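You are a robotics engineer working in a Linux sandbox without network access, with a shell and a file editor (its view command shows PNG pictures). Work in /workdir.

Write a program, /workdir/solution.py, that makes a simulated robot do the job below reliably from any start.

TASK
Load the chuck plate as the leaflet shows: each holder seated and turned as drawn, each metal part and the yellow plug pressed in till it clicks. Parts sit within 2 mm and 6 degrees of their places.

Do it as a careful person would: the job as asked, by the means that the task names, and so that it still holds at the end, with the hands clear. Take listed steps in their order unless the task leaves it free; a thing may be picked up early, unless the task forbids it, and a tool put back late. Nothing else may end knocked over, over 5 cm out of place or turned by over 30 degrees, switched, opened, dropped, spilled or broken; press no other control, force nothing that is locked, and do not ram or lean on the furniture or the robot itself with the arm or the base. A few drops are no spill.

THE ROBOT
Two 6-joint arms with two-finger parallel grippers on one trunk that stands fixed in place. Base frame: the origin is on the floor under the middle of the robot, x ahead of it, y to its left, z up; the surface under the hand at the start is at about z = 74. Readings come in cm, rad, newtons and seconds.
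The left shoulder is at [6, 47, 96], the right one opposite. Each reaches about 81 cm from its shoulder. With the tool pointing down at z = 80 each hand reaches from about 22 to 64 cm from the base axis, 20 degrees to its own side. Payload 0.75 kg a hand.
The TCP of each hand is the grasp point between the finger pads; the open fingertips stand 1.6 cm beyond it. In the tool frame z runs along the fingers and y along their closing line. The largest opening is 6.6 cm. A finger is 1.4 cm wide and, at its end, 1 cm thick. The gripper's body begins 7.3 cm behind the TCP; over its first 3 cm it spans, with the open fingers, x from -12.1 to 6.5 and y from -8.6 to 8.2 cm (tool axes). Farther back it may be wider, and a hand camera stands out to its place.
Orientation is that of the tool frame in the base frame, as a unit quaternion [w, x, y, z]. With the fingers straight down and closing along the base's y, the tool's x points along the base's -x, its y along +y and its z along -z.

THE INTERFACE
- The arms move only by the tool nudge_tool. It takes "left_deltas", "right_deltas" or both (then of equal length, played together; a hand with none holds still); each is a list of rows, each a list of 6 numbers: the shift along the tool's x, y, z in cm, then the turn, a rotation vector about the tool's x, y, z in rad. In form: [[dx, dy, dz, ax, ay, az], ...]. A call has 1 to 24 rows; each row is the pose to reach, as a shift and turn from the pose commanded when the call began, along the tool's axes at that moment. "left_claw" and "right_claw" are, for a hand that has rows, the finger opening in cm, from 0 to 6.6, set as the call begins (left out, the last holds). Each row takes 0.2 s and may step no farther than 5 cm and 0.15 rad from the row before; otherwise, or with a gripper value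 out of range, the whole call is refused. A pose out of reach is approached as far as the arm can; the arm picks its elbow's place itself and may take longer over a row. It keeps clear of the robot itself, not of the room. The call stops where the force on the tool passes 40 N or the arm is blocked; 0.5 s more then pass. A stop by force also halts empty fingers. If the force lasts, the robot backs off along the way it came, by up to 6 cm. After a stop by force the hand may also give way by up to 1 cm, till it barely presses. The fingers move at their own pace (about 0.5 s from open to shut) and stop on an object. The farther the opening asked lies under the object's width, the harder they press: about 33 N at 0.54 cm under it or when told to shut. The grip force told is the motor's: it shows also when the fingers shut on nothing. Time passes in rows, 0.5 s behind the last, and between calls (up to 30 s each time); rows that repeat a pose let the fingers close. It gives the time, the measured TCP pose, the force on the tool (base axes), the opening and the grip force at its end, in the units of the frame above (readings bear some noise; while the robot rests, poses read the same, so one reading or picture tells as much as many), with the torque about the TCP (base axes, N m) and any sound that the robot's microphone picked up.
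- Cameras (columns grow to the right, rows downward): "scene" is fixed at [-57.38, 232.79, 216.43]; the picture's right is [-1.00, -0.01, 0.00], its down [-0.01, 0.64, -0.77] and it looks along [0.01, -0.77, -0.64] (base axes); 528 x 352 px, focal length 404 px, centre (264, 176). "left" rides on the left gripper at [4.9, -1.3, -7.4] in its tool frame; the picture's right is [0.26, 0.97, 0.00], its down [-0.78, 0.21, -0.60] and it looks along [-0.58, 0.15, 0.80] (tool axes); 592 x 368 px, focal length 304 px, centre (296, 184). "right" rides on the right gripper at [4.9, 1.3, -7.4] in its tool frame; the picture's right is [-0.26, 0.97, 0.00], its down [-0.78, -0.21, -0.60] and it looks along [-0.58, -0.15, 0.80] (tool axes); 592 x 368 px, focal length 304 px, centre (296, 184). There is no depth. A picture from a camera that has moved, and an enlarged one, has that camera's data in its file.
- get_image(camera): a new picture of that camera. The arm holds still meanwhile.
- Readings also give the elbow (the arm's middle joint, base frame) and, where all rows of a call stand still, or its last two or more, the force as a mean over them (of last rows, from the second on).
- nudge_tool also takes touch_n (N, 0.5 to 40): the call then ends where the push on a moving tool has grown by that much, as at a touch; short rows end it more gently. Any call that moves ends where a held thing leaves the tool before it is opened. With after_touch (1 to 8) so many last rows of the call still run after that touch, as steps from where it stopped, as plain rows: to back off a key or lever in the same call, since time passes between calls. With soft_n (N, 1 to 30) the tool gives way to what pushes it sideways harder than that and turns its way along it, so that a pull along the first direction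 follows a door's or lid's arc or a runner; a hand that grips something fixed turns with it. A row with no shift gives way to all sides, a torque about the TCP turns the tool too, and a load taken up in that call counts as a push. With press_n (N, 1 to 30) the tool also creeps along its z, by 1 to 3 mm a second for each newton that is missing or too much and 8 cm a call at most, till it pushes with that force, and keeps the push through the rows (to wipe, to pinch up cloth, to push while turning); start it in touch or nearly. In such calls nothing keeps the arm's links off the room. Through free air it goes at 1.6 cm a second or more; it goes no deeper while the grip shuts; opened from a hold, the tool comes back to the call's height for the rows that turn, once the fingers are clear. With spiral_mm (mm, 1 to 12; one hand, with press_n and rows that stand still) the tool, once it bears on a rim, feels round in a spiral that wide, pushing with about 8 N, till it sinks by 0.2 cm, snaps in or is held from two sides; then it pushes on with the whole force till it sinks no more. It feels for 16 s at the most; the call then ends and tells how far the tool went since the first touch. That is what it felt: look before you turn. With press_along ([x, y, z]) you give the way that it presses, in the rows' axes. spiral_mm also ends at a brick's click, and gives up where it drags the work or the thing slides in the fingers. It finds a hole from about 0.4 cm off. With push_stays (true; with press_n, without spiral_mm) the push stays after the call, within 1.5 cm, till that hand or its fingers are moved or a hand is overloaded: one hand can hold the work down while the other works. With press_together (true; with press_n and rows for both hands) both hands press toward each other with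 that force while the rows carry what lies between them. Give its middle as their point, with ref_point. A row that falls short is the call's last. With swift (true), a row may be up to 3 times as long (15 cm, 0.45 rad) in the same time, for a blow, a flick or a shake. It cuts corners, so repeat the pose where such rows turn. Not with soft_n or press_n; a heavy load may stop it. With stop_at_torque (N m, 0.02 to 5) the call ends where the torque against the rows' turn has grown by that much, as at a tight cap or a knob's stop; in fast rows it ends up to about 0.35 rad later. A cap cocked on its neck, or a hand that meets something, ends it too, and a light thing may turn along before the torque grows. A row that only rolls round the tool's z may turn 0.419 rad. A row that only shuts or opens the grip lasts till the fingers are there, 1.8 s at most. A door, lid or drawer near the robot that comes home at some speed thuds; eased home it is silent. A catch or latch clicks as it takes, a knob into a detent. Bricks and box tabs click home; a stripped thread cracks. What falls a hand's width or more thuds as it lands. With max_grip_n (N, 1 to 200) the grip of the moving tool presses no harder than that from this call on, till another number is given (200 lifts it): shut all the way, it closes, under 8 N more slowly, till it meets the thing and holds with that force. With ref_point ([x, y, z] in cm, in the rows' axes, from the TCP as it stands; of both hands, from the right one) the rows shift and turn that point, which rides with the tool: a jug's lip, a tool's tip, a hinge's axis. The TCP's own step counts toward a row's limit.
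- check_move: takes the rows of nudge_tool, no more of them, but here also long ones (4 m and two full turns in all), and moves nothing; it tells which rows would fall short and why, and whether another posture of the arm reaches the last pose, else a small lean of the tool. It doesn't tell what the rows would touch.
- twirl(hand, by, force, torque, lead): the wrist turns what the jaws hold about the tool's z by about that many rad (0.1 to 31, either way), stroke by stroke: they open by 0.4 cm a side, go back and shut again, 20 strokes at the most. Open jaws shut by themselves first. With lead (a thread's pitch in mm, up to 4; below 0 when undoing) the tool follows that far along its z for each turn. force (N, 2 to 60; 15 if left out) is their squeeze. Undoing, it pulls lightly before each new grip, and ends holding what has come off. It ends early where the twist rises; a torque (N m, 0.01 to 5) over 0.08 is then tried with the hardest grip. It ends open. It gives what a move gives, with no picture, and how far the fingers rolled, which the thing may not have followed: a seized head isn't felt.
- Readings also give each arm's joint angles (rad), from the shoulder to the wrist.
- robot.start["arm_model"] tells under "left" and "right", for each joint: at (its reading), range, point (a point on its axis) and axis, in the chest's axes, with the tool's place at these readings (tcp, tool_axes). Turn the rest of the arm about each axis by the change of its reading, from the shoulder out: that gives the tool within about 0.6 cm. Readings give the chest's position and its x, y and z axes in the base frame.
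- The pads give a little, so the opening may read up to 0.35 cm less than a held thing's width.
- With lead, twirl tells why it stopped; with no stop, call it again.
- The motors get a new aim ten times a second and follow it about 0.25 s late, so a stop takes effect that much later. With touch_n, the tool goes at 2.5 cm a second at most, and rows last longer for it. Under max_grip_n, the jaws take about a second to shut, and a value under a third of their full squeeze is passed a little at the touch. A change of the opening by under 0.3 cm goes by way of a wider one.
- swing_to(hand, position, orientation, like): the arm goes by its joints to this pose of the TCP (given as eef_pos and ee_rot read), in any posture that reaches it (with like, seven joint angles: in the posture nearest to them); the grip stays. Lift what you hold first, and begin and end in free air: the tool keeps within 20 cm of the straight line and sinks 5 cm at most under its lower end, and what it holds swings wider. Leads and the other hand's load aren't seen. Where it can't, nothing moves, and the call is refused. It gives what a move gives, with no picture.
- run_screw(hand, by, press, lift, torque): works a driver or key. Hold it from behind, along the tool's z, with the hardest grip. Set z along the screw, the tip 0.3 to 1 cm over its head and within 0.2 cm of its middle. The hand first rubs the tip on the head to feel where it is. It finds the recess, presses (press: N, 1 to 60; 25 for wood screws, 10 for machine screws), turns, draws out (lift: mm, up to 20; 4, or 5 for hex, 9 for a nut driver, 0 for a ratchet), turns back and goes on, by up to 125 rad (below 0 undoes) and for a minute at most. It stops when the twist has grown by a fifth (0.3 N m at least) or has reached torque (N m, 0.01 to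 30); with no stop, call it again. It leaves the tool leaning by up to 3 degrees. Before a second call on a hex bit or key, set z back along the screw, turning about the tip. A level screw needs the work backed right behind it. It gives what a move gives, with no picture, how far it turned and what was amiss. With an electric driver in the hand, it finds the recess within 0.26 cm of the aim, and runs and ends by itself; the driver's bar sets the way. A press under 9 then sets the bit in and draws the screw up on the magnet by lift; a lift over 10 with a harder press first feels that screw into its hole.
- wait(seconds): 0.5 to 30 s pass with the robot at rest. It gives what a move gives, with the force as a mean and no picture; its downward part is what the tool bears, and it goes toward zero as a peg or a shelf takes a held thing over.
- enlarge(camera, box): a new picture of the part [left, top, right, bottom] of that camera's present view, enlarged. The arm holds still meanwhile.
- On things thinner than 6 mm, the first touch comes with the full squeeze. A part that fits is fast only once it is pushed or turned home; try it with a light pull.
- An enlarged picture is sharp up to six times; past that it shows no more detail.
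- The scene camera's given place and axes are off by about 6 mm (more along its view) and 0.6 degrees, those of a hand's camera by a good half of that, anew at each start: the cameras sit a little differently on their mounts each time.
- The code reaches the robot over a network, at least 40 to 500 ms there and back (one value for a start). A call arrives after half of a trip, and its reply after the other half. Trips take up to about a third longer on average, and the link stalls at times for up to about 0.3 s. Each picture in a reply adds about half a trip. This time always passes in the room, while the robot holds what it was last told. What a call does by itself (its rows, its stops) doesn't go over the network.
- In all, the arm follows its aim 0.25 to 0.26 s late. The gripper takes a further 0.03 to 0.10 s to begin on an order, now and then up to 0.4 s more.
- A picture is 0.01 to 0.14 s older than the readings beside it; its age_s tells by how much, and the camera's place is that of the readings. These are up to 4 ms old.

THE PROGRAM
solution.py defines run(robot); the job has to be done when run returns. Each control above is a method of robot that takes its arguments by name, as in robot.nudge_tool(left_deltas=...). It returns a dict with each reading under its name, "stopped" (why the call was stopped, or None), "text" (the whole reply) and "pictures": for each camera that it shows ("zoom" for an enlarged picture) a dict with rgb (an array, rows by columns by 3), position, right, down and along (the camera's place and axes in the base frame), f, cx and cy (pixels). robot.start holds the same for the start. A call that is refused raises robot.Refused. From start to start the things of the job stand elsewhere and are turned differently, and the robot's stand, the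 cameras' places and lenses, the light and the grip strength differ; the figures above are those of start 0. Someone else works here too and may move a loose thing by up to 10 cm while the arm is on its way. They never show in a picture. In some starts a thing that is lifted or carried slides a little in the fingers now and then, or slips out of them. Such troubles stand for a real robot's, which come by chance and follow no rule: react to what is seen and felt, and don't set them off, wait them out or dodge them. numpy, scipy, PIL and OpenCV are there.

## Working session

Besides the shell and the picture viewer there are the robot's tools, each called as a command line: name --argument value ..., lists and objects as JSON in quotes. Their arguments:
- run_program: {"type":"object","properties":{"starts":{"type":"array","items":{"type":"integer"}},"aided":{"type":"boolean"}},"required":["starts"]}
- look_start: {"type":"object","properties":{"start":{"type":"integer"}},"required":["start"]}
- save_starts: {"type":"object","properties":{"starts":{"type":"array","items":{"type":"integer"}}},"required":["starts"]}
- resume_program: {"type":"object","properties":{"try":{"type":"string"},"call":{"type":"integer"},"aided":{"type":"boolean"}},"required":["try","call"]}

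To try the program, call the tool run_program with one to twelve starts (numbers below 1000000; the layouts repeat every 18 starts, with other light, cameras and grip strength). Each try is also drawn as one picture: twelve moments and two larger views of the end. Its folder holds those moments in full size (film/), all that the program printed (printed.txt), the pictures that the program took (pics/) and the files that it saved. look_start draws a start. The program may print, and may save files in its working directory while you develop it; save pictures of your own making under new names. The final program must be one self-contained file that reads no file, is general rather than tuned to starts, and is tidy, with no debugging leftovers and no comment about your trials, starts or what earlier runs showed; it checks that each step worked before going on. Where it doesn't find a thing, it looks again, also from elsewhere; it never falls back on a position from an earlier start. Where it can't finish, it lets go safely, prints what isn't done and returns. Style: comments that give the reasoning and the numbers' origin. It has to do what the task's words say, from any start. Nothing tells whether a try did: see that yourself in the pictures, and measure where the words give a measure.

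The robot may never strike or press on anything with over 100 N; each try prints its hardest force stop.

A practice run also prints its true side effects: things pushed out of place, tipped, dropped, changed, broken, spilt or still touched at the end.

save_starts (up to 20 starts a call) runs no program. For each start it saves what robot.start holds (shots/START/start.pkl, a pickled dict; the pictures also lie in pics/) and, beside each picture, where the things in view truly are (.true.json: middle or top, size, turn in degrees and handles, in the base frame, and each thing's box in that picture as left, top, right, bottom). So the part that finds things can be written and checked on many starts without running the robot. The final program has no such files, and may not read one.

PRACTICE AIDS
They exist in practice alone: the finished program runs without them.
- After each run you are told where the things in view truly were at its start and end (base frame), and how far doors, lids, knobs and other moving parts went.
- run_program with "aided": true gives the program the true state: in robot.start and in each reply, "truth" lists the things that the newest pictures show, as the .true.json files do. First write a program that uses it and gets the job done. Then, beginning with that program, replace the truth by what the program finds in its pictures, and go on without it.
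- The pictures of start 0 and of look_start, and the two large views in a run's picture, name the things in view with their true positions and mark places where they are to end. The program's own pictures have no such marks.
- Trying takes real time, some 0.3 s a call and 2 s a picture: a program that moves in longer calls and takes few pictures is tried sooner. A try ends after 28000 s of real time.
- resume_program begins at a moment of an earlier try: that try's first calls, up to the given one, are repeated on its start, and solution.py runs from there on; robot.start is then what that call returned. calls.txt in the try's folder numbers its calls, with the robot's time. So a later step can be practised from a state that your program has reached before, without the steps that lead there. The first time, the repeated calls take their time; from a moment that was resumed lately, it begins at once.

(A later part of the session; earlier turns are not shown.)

```bash
cd /workdir; ls; free -m; nproc; wc -l src/*.py; ls runs | tail -20
```

```text
build.sh
dev
pics
runs
sh.py
shots
solution.py
src
start0
sum.sh
tmp
tools.py
tr.sh
               total        used        free      shared  buff/cache   available
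Mem:            3987         335        3686          13         179        3652
Swap:              0           0           0
2
    85 src/a_geom.py
   349 src/b_shapes.py
   295 src/c_arm.py
   214 src/d_vision.py
   255 src/e_search.py
   407 src/f_cell.py
   283 src/g_plan.py
   450 src/h_job.py
  2338 total
032_start28
032_start30
032_start34
032_start42
033_start24
033_start34
033_start45
033_start48
034_start55
034_start57
034_start58
034_start59
034_start61
034_start62
034_start64
034_start65
034_start67
034_start68
034_start69
034_start71
```

```bash
cd /workdir; for d in runs/034_start61 runs/034_start64; do echo == $d; ls $d; tail -5 $d/calls.txt; tail -15 $d/printed.txt; tail -20 $d/trace.txt 2>/dev/null; done; dmesg 2>/dev/null | tail -5
```

```text
== runs/034_start61
calls.txt
film
film.png
pics
printed.txt
solution.py
trace.txt
32 89.6 s nudge_tool
33 89.7 s get_image
34 96.2 s nudge_tool
35 100.6 s nudge_tool
36 100.6 s get_image
#22    mv r 13 t57 q [-0.04  2.05  1.63] off [0.07 0.11 -0.05|0.1 0.4 0.3] F [2. 1. 3.] b0.33 w 6.60 
#23 reg right 2 0.88 332.83 [3.26 1.61 0.63|1.8 -0.7 -3.9]
#23 route right 1.92 1 1 burden [0.33 0.41]
#24    mv r 11 t63 q [0.12 1.9  1.64] off [-0.15 0.12 0.03|-0.0 -0.2 0.2] F [-9. -1. -1.] b0.41 w 6.60 
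#25 reg right 0 0.88 245.06 [0.24 0.12 -0.09|-0.1 0.2 0.1]
#25 route right 5.50 1 1 burden [0.41 0.61]
#26    mv r 17 t69 q [0.23 1.73 1.37] off [0.08 0.05 0.01|-0.1 -0.0 -0.0] F [-10.  -0.  -1.] b0.48 w 6.60 
#27    mv r 17 t73 q [0.33 1.57 1.12] off [0.21 -0.05 0.12|-0.0 -0.2 0.1] F [-9. -0.  1.] b0.55 w 6.60 
#28    mv r 17 t77 q [0.42 1.43 0.87] off [0.01 0.03 -0.07|-0.2 -0.1 -0.1] F [-12.  -1.  -1.] b0.61 w 6.60 
#29 reg right 2 0.92 391.59 [-0.19 -0.07 0.03|0.6 0.5 0.2]
#29 route right 3.32 1 1 burden [0.61 0.35]
#30    mv r 14 t82 q [-0.07  2.07  0.92] off [0.16 -0.07 0.06|-0.0 -0.2 -0.2] F [10. -1. -2.] b0.35 w 6.60 
#31 reg right 0 0.86 543.07 [0.05 -0.03 0.03|-0.1 -0.0 0.1]
#31 route right 2.70 1 1 burden [0.35 0.23]
#32    mv r 22 t90 q [-0.31  2.3   0.92] off [-0.05 0.12 0.05|0.1 -0.1 0.1] F [ 8. -0. -1.] b0.23 w 6.60 
#33 reg right 0 0.84 295.23 [0.06 -0.12 -0.09|-0.0 -0.2 0.1]
#33 route right 5.38 1 1 burden [0.23 0.58]
#34    mv r 19 t96 q [0.03 1.9  1.01] off [0.01 -0.09 -0.13|-0.1 0.3 0.1] F [-9.  1. -4.] b0.41 w 6.60 
#35    mv r 19 t101 q [0.38 1.5  1.09] off [-0.18 0.01 -0.05|0.2 -0.1 0.1] F [-9.  0.  0.] b0.58 w 6.60 
#36 reg right 0 0.88 491.81 [0.14 0.05 0.16|0.1 -0.1 0.1]
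== runs/034_start64
calls.txt
film
film.png
pics
printed.txt
solution.py
trace.txt
36 109.7 s nudge_tool
37 109.9 s get_image
38 117.2 s nudge_tool
39 121.2 s nudge_tool
40 121.4 s get_image
#25 route right 3.04 1 1 burden [0.48 0.52]
#26    mv r 14 t76 q [0.26 1.69 1.38] off [-0.10 0.08 0.09|0.1 -0.0 0.2] F [ 4. -2. -3.] b0.50 w 6.63 
#27    mv r 14 t80 q [0.25 1.71 0.98] off [0.09 0.02 0.15|0.1 -0.2 0.3] F [12. -2. -1.] b0.52 w 6.63 
#28 reg right 2 0.90 360.70 [0.54 -0.38 -0.32|-0.6 0.3 0.0]
#28 route right 2.81 1 1 burden [0.52 0.54]
#29    mv r 11 t86 q [0.33 1.88 0.68] off [0.12 -0.00 -0.13|-0.0 -0.1 -0.2] F [ 2. -2.  4.] b0.54 w 6.63 
#30 reg right 0 0.88 234.65 [-0.04 -0.05 -0.03|-0.1 0.0 0.3]
#30 route right 3.26 1 1 burden [0.54 0.26]
#31    mv r 9 t90 q [-0.18  2.43  0.79] off [0.01 0.07 -0.02|0.2 -0.3 -0.0] F [ 9.  1. -4.] b0.27 w 6.63 
#32 reg right 0 0.89 493.85 [-0.25 -0.11 -0.25|0.1 0.3 -0.4]
#32 route right 7.54 1 1 burden [0.26 0.76]
#33    mv r 18 t97 q [0.06 2.03 0.88] off [-0.02 -0.06 -0.03|0.1 0.3 -0.4] F [-9.  1. -1.] b0.41 w 6.63 
#34    mv r 18 t101 q [0.31 1.61 0.98] off [0.03 0.00 -0.01|-0.1 0.1 0.2] F [-11.   1.  -0.] b0.55 w 6.63 
#35    mv r 18 t106 q [0.56 1.19 1.08] off [0.12 -0.07 -0.04|-0.2 -0.1 -0.0] F [-14.   0.  -2.] b0.66 w 6.63 
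#36    mv r 18 t110 q [0.81 0.77 1.17] off [0.06 -0.08 -0.05|0.0 -0.1 0.1] F [-0. -0.  2.] b0.76 w 6.63 
#37 reg right 2 0.85 239.81 [-0.31 0.17 0.01|0.6 0.3 0.1]
#37 route right 6.45 1 1 burden [0.75 0.22]
#38    mv r 17 t117 q [0.24 1.48 1.17] off [0.04 0.02 0.07|0.1 -0.1 -0.1] F [15. -1.  1.] b0.53 w 6.63 
#39    mv r 17 t121 q [-0.34  2.19  1.17] off [0.05 -0.07 0.16|0.1 0.0 0.2] F [9. 0. 1.] b0.22 w 6.63 
#40 reg right 0 0.93 396.26 [-0.04 0.22 0.14|-0.3 -0.1 0.1]
```

```bash
cd /workdir; cat src/a_geom.py src/b_shapes.py
```

```text
import collections
import contextlib
import itertools

import cv2
import numpy as np
from scipy.sparse.csgraph import dijkstra
from scipy.spatial import ConvexHull
from scipy.spatial.distance import cdist
from scipy.spatial.transform import Rotation

# ----------------------------------------------------------------------------------------------
# Poses.  A pose is a 4 x 4 matrix, or a stack of them; lengths are in cm and angles in rad.
# ----------------------------------------------------------------------------------------------

EX, EY, EZ = np.eye(3)
DEG = np.pi / 180


def norm(v):
    return np.linalg.norm(v, axis=-1)


def unit(v):
    return v / np.maximum(norm(v), 1e-9)[..., None]


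def turn(vector):
    vector = np.array(vector, float)
    return Rotation.from_rotvec(vector.reshape(-1, 3)).as_matrix().reshape(vector.shape + (3,))


def about(axis, angle):
    """Rodrigues' formula, for one axis and any number of angles."""
    cross, angle = np.cross(np.eye(3), axis), np.asarray(angle)[..., None, None]
    return np.eye(3) + np.sin(angle) * cross + (1 - np.cos(angle)) * (cross @ cross)


def turn_of(matrix):
    return Rotation.from_matrix(matrix.reshape(-1, 3, 3)).as_rotvec().reshape(matrix.shape[:-1])


def pose(place=(0, 0, 0), axes=np.eye(3)):
    T = np.zeros(np.broadcast_shapes(np.shape(place)[:-1], axes.shape[:-2]) + (4, 4))
    T[..., :3, :3], T[..., :3, 3], T[..., 3, 3] = axes, place, 1
    return T


def inverse(T):
    return np.linalg.inv(T)


def carry(T, points):
    """Points of a frame as they lie in the outer one: one set for each pose of a stack."""
    return points @ np.swapaxes(T[..., :3, :3], -1, -2) + (
        T[..., None, :3, 3] if np.ndim(points) > 1 else T[..., :3, 3])


def stepped(T, step):
    """T shifted by step[:3] and turned about its own origin by step[3:], in the outer axes."""
    return pose(T[..., :3, 3] + step[..., :3], turn(step[..., 3:]) @ T[..., :3, :3])


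def step_between(A, B):
    """The step for which stepped(A, step) is B."""
    return np.concatenate([B[..., :3, 3] - A[..., :3, 3],
                           turn_of(B[..., :3, :3] @ np.swapaxes(A[..., :3, :3], -1, -2))], -1)


def raised(T, height):
    return pose(np.multiply.outer(height, EZ)) @ T


def drawn_back(T, length):
    """A tool's pose, drawn back along its fingers."""
    return T @ pose(np.multiply.outer(length, -EZ))


def doubt(shift, degrees, axes=np.eye(3)):
    """The covariance of a step, from its standard deviations along and about the given axes."""
    scale = np.kron(np.eye(2), axes) * np.r_[np.broadcast_to(shift, 3),
                                             np.broadcast_to(degrees, 3) * DEG]
    return scale @ scale.T


# ----------------------------------------------------------------------------------------------
# Shapes.  The kit's sizes were measured in enlarged pictures, with the plate (37 x 11.6 cm) as
# the scale.  Where the things stand is found anew in every run.
# ----------------------------------------------------------------------------------------------

def box(x, y, z):
    """Corners of a box.  Each side is a pair (from, to), or a half width."""
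    spans = [(-s, s) if np.isscalar(s) else s for s in (x, y, z)]
    return np.array(list(itertools.product(*spans)), float)


def ring(radius, z, count=24):
    angle = np.arange(count) * 2 * np.pi / count
    return np.c_[radius * np.cos(angle), radius * np.sin(angle), np.full(count, float(z))]


def octagon(x, y, cut, heights):
    """Corners of an upright block with half widths x and y whose corners are cut off."""
    return np.vstack([box(x, y - cut, heights), box(x - cut, y, heights)])


def half_turned(points):
    return [points, points * [-1, -1, 1]]


def quarter_turned(points):
    return [points @ about(EZ, k * np.pi / 2) for k in range(4)]


def creases(corners):
    """The edges of a convex solid: their ends, and the normals of the faces that meet there."""
    hull = ConvexHull(corners)
    for k, neighbours in enumerate(hull.neighbors):
        for m in neighbours[neighbours > k]:
            one, other = hull.equations[[k, m], :3]
            if one @ other < 0.9999:
                yield *corners[np.intersect1d(hull.simplices[k], hull.simplices[m])], one, other


def skin(corner_sets, spacing):
    """Points on convex solids, for tests of clearance: their corners, and so many more that no
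    spot of their faces is farther than `spacing` from one.
    """
    spots = []
    for corners in corner_sets:
        for triangle in corners[ConvexHull(corners).simplices]:
            n = int(norm(triangle - np.roll(triangle, 1, 0)).max() / spacing * 2) + 1
            shares = [(i, j, n - i - j) for i in range(n + 1) for j in range(n + 1 - i)]
            spots.append(np.array(shares) @ triangle / n)
    spots, points = np.vstack(spots), [*np.unique(np.vstack(corner_sets), axis=0)]
    away = cdist(spots, points).min(1)
    while away.max() > spacing:
        points.append(spots[away.argmax()])
        away = np.minimum(away, norm(spots - points[-1]))
    return np.array(points)


def inside(columns, low, high):
    """The numbers of the points that lie in a box.  For speed, the points come as columns."""
    some = np.nonzero((columns[2] > float(low[2])) & (columns[2] < float(high[2])))[0]
    for k in (0, 1):
        values = columns[k, some]
        some = some[(values > float(low[k])) & (values < float(high[k]))]
    return some


class Solids:
    """Convex solids, each held as the planes that bound it."""

    def __init__(self, corner_sets):
        self.corners = [np.asarray(c, float) for c in corner_sets]
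        self.planes = [np.unique(ConvexHull(c).equations.round(5), axis=0).astype(np.float32)
                       for c in self.corners]
        self.low = np.array([c.min(0) for c in self.corners])
        self.high = np.array([c.max(0) for c in self.corners])
        self.bounds = box(*zip(self.low.min(0), self.high.max(0)))

    def entry(self, eye, points, swell=-0.03):
        """At what share of the way from the eye to each point a solid is met; 1 if none is.

        The solids are shrunk a little unless told otherwise, so that none hides its own edges.
        """
        rays = (points - eye).astype(np.float32)
        middles, radii = (self.low + self.high) / 2 - eye, norm(self.high - self.low) / 2 + swell
        near = (middles ** 2).sum(1) - np.maximum(unit(rays) @ middles.T, 0) ** 2 < radii ** 2
        share = np.ones(len(points), np.float32)
        for k in np.nonzero(near.any(0))[0]:
            some, planes = np.nonzero(near[:, k])[0], self.planes[k]
            slope = planes[:, :3] @ rays[some].T + 1e-9
            cut = (swell - planes[:, :3] @ eye - planes[:, 3])[:, None] / slope
            enter = np.where(slope < 0, cut, 0).max(0, initial=0)
            leave = np.where(slope > 0, cut, 1).min(0, initial=1)
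            share[some] = np.minimum(share[some], np.where(enter < leave, enter, 1))
        return share

    def gaps(self, columns, within):
        """Each point's distance from the solids (a lower bound; below 0 inside), up to `within`."""
        gaps = np.full(columns.shape[1], within, np.float32)
        for planes, low, high in zip(self.planes, self.low, self.high):
            some = inside(columns, low - within, high + within)
            gaps[some] = np.minimum(gaps[some], (planes[:, :3] @ columns[:, some] + planes[:, 3:]).max(0))
        return gaps


class Shape:
    """The edges that a thing shows in a picture, and the solids that hide what lies behind it.

    Each edge point keeps its direction and the normals of the two faces that meet there.  An
    edge between two facets of a round body shows only as the body's outline.
    """

    def __init__(self, spacing):
        self.spacing = spacing
        self.rows, self.pieces, self.sketches = [], [], {}

    def edge(self, a, b, one, other, piece=-1):
        length = norm(b - a)
        count = max(1, round(min(length / self.spacing, 12 + length / 0.8)))
        for share in (np.arange(count) + 0.5) / count:
            self.rows.append(np.r_[a + share * (b - a), (b - a) / length, one, other,
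                                   length / count, piece])

    def mark(self, loop, normal):
        """An outline drawn on a face, such as a screw's head or the rim of a hole."""
        for a, b in zip(loop, np.roll(loop, 1, axis=0)):
            self.edge(a, b, normal, normal)

    def disc(self, middle, normal, radius, count):
        across = unit(np.cross(normal, [0.3, 0.5, 0.7]))
        axes = np.c_[across, np.cross(normal, across), normal]
        # The polygon's sides are sampled in their middles, which are to lie on the circle.
        self.mark(ring(radius / np.cos(np.pi / count), 0, count) @ axes.T + middle, normal)

    def solid(self, corners):
        for a, b, one, other in creases(corners):
            self.edge(a, b, one, other, len(self.pieces))
        self.pieces.append(corners)

    def lathe(self, *profile):
        """A convex round piece about the z axis, from pairs of radius and height."""
        self.solid(np.vstack([ring(radius, z) for radius, z in profile]))

    def finish(self):
        self.solids, rows = Solids(self.pieces), np.array(self.rows)
        for k, planes in enumerate(self.solids.planes):
            # No edge shows inside another piece, nor where two pieces join in one flat face.
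            heights = rows[:, :3] @ planes[:, :3].T + planes[:, 3]
            flush = np.maximum(rows[:, 6:9] @ planes[:, :3].T, rows[:, 9:12] @ planes[:, :3].T)
            seam = ((heights > -0.01) & (flush > 0.999)).any(1) & (heights.max(1) < 0.01)
            rows = rows[~(seam | (heights.max(1) < -0.01)) | np.isin(rows[:, 13], (k, -1))]
        self.points, self.tangents, self.one, self.other = np.split(rows[:, :12], 4, axis=1)
        self.lengths = rows[:, 12]
        self.outline_only = ((self.one * self.other).sum(1) > 0.9) & (rows[:, 13] >= 0)
        self.corners = np.vstack(self.pieces)[ConvexHull(np.vstack(self.pieces)).vertices]
        return self

    def showing(self, eye):
        """The numbers of the edge points that the thing itself does not hide from the eye."""
        rays = eye - self.points
        one, other = (rays * self.one).sum(1) > 0, (rays * self.other).sum(1) > 0
        some = np.nonzero(np.where(self.outline_only, one != other, one | other))[0]
        return some[self.solids.entry(eye, self.points[some]) >= 1]

    def sketch(self, eyes, count):
        """For each eye, a count of evenly spread edge points that show, and the length each
        stands for.  Searches ask often, so they are kept, in steps of about ten degrees.
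        """
        keys = [(count, *way) for way in np.round(unit(eyes) * 6).tolist()]
        for key in set(keys) - self.sketches.keys():
            way = unit(np.array(key[1:]) + 0.01)
            some = self.showing(way * norm(eyes[0]))
            lengths = np.cumsum(self.lengths[some] * norm(np.cross(self.tangents[some], way)))
            picked = np.searchsorted(lengths, (np.arange(count) + 0.5) / count * lengths[-1])
            self.sketches[key] = some[picked], lengths[-1] / count
        return map(np.array, zip(*map(self.sketches.get, keys)))


# All poses are kept in the board's frame: its origin lies on the board under the plate's middle,
# x points away from the orange strip, y from chuck 4 to chuck 1, and z up.
BOARD_X, BOARD_Y, TABLE_Z = (-8.7, 21.3), (-32.0, 28.0), -1.0
CHUCKS = {number: np.array([0.8, 22.5 - 9.0 * number, 5.2]) for number in (1, 2, 3, 4)}
RACK_HOLES = [np.array([15.8, y, 4.8]) for y in (4.5, 13.5, 22.5)]
STAND_HOLE = np.array([0.3, -27.0, 2.2])
BORES = np.array([*CHUCKS.values(), *RACK_HOLES, STAND_HOLE])


def board_shape():
    """Rounded edges are drawn along the middle of the rounding, up to 0.5 mm inside the faces."""
    shape = Shape(0.35)
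    shape.solid(box(BOARD_X, BOARD_Y, (TABLE_Z, 0)))
    shape.solid(octagon(5.78, 18.48, 0.55, (0, 1.56)))                          # plate
    shape.mark(box((-5.42, -3.21), 17.5, (1.6, 1.6))[[0, 2, 6, 4]], EZ)         # orange strip
    prism = np.vstack([box((1.87, 2.79), 0.244, (0, 0.28)), box((1.87, 2.79), 0.1, (0, 0.556))])
    for top in CHUCKS.values():
        shape.solid(octagon(3.47, 3.47, 0.46, (-3.64, -0.01)) + top)
        shape.disc(top, EZ, 1.09, 20)
        shape.disc(top - 0.02 * EZ, EZ, 0.99, 20)
        for corners, screw in zip(quarter_turned(prism), quarter_turned(np.array([2.9, 1.35, 0]))):
            shape.solid(corners + top)
            shape.disc(screw + top, EZ, 0.23, 8)
    shape.solid(box((12.83, 18.77), (0.53, 26.47), (0, 4.75)))                  # rack
    shape.solid(box((-2.17, 2.77), (-29.47, -24.53), (0, 2.15)))                # the plug's stand
    for hole in RACK_HOLES + [STAND_HOLE]:
        shape.disc(hole - 0.04 * EZ, EZ, 1.05, 16)
    return shape.finish()


def leaflet_shape():
    """An A3 board that leans back; the origin lies under the middle of its lower edge."""
    shape = Shape(1.0)
    shape.solid(np.vstack([box((0, 0.4), 21, (0, 0)), box((13.4, 13.8), 21, (26.5, 26.5))]))
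    return shape.finish()


# The loose things have their origin in the middle of their outer box and z up as they are fitted.
# Their x is the way across the holder's slot, y the way along it.

def holder_shape():
    shape = Shape(0.22)
    shape.solid(box(2.48, 2.48, (0.12, 2.6)))
    for jaw, cheek in zip(half_turned(box((1.33, 2.48), 2.48, (2.6, 4.98))),
                          half_turned(box(2.0, (2.48, 2.8), (1.24, 3.76)))):
        shape.solid(jaw)
        shape.solid(cheek)
    for side in (-1, 1):
        shape.edge(*box((2.48 * side,) * 2, 2.48, (2.6, 2.6))[[0, 2]], side * EX, side * EX)
        for other in (-1, 1):
            for radius in (0.375, 0.19):                                        # brass rings
                shape.disc(np.array([2.53 * side, 1.3 * other, 3.95]), side * EX, radius, 10)
            shape.disc(np.array([1.2 * other, 2.83 * side, 1.93]), side * EY, 0.28, 8)
    for feet in (box((1.72, 2.48), (1.72, 2.48), (-0.56, 0.12)),
                 box((1.86, 2.48), (0.31, 0.95), (-0.42, 0.12)),
                 box((1.86, 2.48), (-0.95, -0.31), (-0.42, 0.12))):
        for foot in quarter_turned(feet):
            shape.solid(foot)
    shape.lathe((0.79, 0.12), (0.79, -1.86))                                    # spigot
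    shape.lathe((0.51, -1.86), (0.51, -2.65))
    shape.lathe((0.85, -2.65), (0.85, -3.2), (0.41, -4.08))
    shape.lathe((0.41, -4.08), (0.6, -4.65), (0.46, -5.0))
    return shape.finish()


PART_X, PART_Y = 1.275, 2.45                                  # half sizes, the same for all three
SLIT_PITCH = 0.885                                            # of the rows in the block's upper half


def slit_block_shape():
    shape = Shape(0.22)
    shape.solid(box(PART_X, PART_Y, 5.1))
    return shape.finish()


def comb_shape():
    shape = Shape(0.22)
    shape.solid(box(PART_X, PART_Y, (-3.3, 1.3)))
    for y in np.linspace(-1, 1, 4) * (PART_Y - 0.35):
        shape.solid(box(PART_X, (y - 0.35, y + 0.35), (1.3, 3.3)))
    return shape.finish()


def punch_shape():
    shape = Shape(0.22)
    shape.solid(box(PART_X, PART_Y, (-3.8, 0.98)))
    shape.solid(box(PART_X, 0.8, (0.98, 1.85)))
    shape.solid(np.vstack([box(PART_X, 0.8, (1.85, 1.85)), box(PART_X, 1.6, (3.8, 3.8))]))
    return shape.finish()


def plug_shape():
    shape = Shape(0.22)
    shape.lathe((1.11, 0), (1.11, 1.9), (1.01, 2.0))
    shape.lathe((1.51, -0.32), (1.51, 0))
    shape.lathe((0.89, -2.0), (0.89, -0.32))
    return shape.finish()


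def yellow(colour):
    red, green, blue = colour
    return 0.95 * green < red < 1.6 * green and blue < 0.68 * green


def grey(colour):
    return np.ptp(colour) < 10 + 0.3 * max(colour)


def black(colour):
    return grey(colour) and max(colour) < 70


PAD = 0.9                   # the middle of the finger pads lies this far beyond the TCP
RIM = 0.6                   # and keeps this far from the edges of what it grips


def faces(axis, width, *spans):
    """A pair of opposite faces, and the box in which the middle between the pads may lie."""
    corners = box(*spans)
    return axis, width, corners.min(0), corners.max(0)


def part_faces(low, high):
    spans = PART_X - RIM, PART_Y - RIM, (low + RIM, high - RIM)
    return [faces(EX, 2 * PART_X, 0, *spans[1:]), faces(EY, 2 * PART_Y, spans[0], 0, spans[2])]


class Kind:
    """A kind of loose thing, and the regular grasps on it: poses of the tool in the thing's frame.

    The pads meet on the thing's axis at `height`: near the centre of its mass, yet so high that
    the fingertips stay clear of whatever it is fitted into.  They close across the upright ones of
    its `faces`, and the fingers may lean about their closing line.
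    """

    def __init__(self, name, count, shape, coloured, weight, centre, height, faces):
        self.name, self.count, self.shape, self.coloured = name, count, shape, coloured
        self.weight, self.centre, self.faces = weight, centre * EZ, faces      # the weight in N
        self.skin, self.foot = skin(shape.pieces, 0.8), -shape.corners[:, 2].min()
        sides = [(np.arctan2(axis[1], axis[0]) + half * np.pi, width)
                 for axis, width, low, high in faces for half in (0.5, 1.5)
                 if axis[2] == 0 and low[2] <= height <= high[2]]
        (spins, widths), leans = np.transpose(sides), np.arange(-160, 161, 10) * DEG
        axes = about(EZ, spins)[:, None] @ about(EY, np.pi + leans)
        self.grasps = drawn_back(pose(height * EZ, axes.reshape(-1, 3, 3)), PAD)
        self.widths = np.repeat(widths, len(leans))


HOLDER = Kind('holder', 3, holder_shape(), grey, 3.3, 2.0, 2.2, [
    faces(EX, 4.96, 0, 1.8, (0.7, 4.3)), faces(EY, 5.6, 1.4, 0, (1.8, 3.2)),
    *[faces(EZ, 5.45, (x, x), 2.0, (2.25, 2.25)) for x in (-1.95, 1.95)],       # jaw and feet
    *[faces(axis, 1.58, 0, 0, (-2.9, -1.2)) for axis in ring(1, 0, 8)[:4]]])    # spigot
SLIT_BLOCK = Kind('slit block', 1, slit_block_shape(), grey, 3.4, 0, 0.8, part_faces(-5.1, 5.1))
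COMB = Kind('brass comb', 1, comb_shape(), yellow, 6.1, -0.35, 0.6, part_faces(-3.3, 2.6))
PUNCH = Kind('dovetail punch', 1, punch_shape(), black, 5.8, -0.4, 0.1, part_faces(-3.8, 0.98))
PLUG = Kind('plug', 1, plug_shape(), yellow, 0.2, 0, 1.5, [
    faces(axis, 2.22, 0, 0, (1.0, 1.6)) for axis in ring(1, 0, 12)[:6]])
KINDS = PLUG, COMB, PUNCH, HOLDER, SLIT_BLOCK       # those easiest to tell come first
SEATS = {HOLDER: 0.6, PLUG: 0.32}                   # their origins' heights over a bore's rim
SLOT_FLOOR, SLOT_RIM = 2.6, 4.98


def in_holder(kind, holder_pose):
    return holder_pose @ pose((SLOT_FLOOR + kind.foot) * EZ)


class Body:
    """A shape at a pose."""

    def __init__(self, shape, at, kind=None):
        self.shape, self.pose, self.kind = shape, at, kind
```

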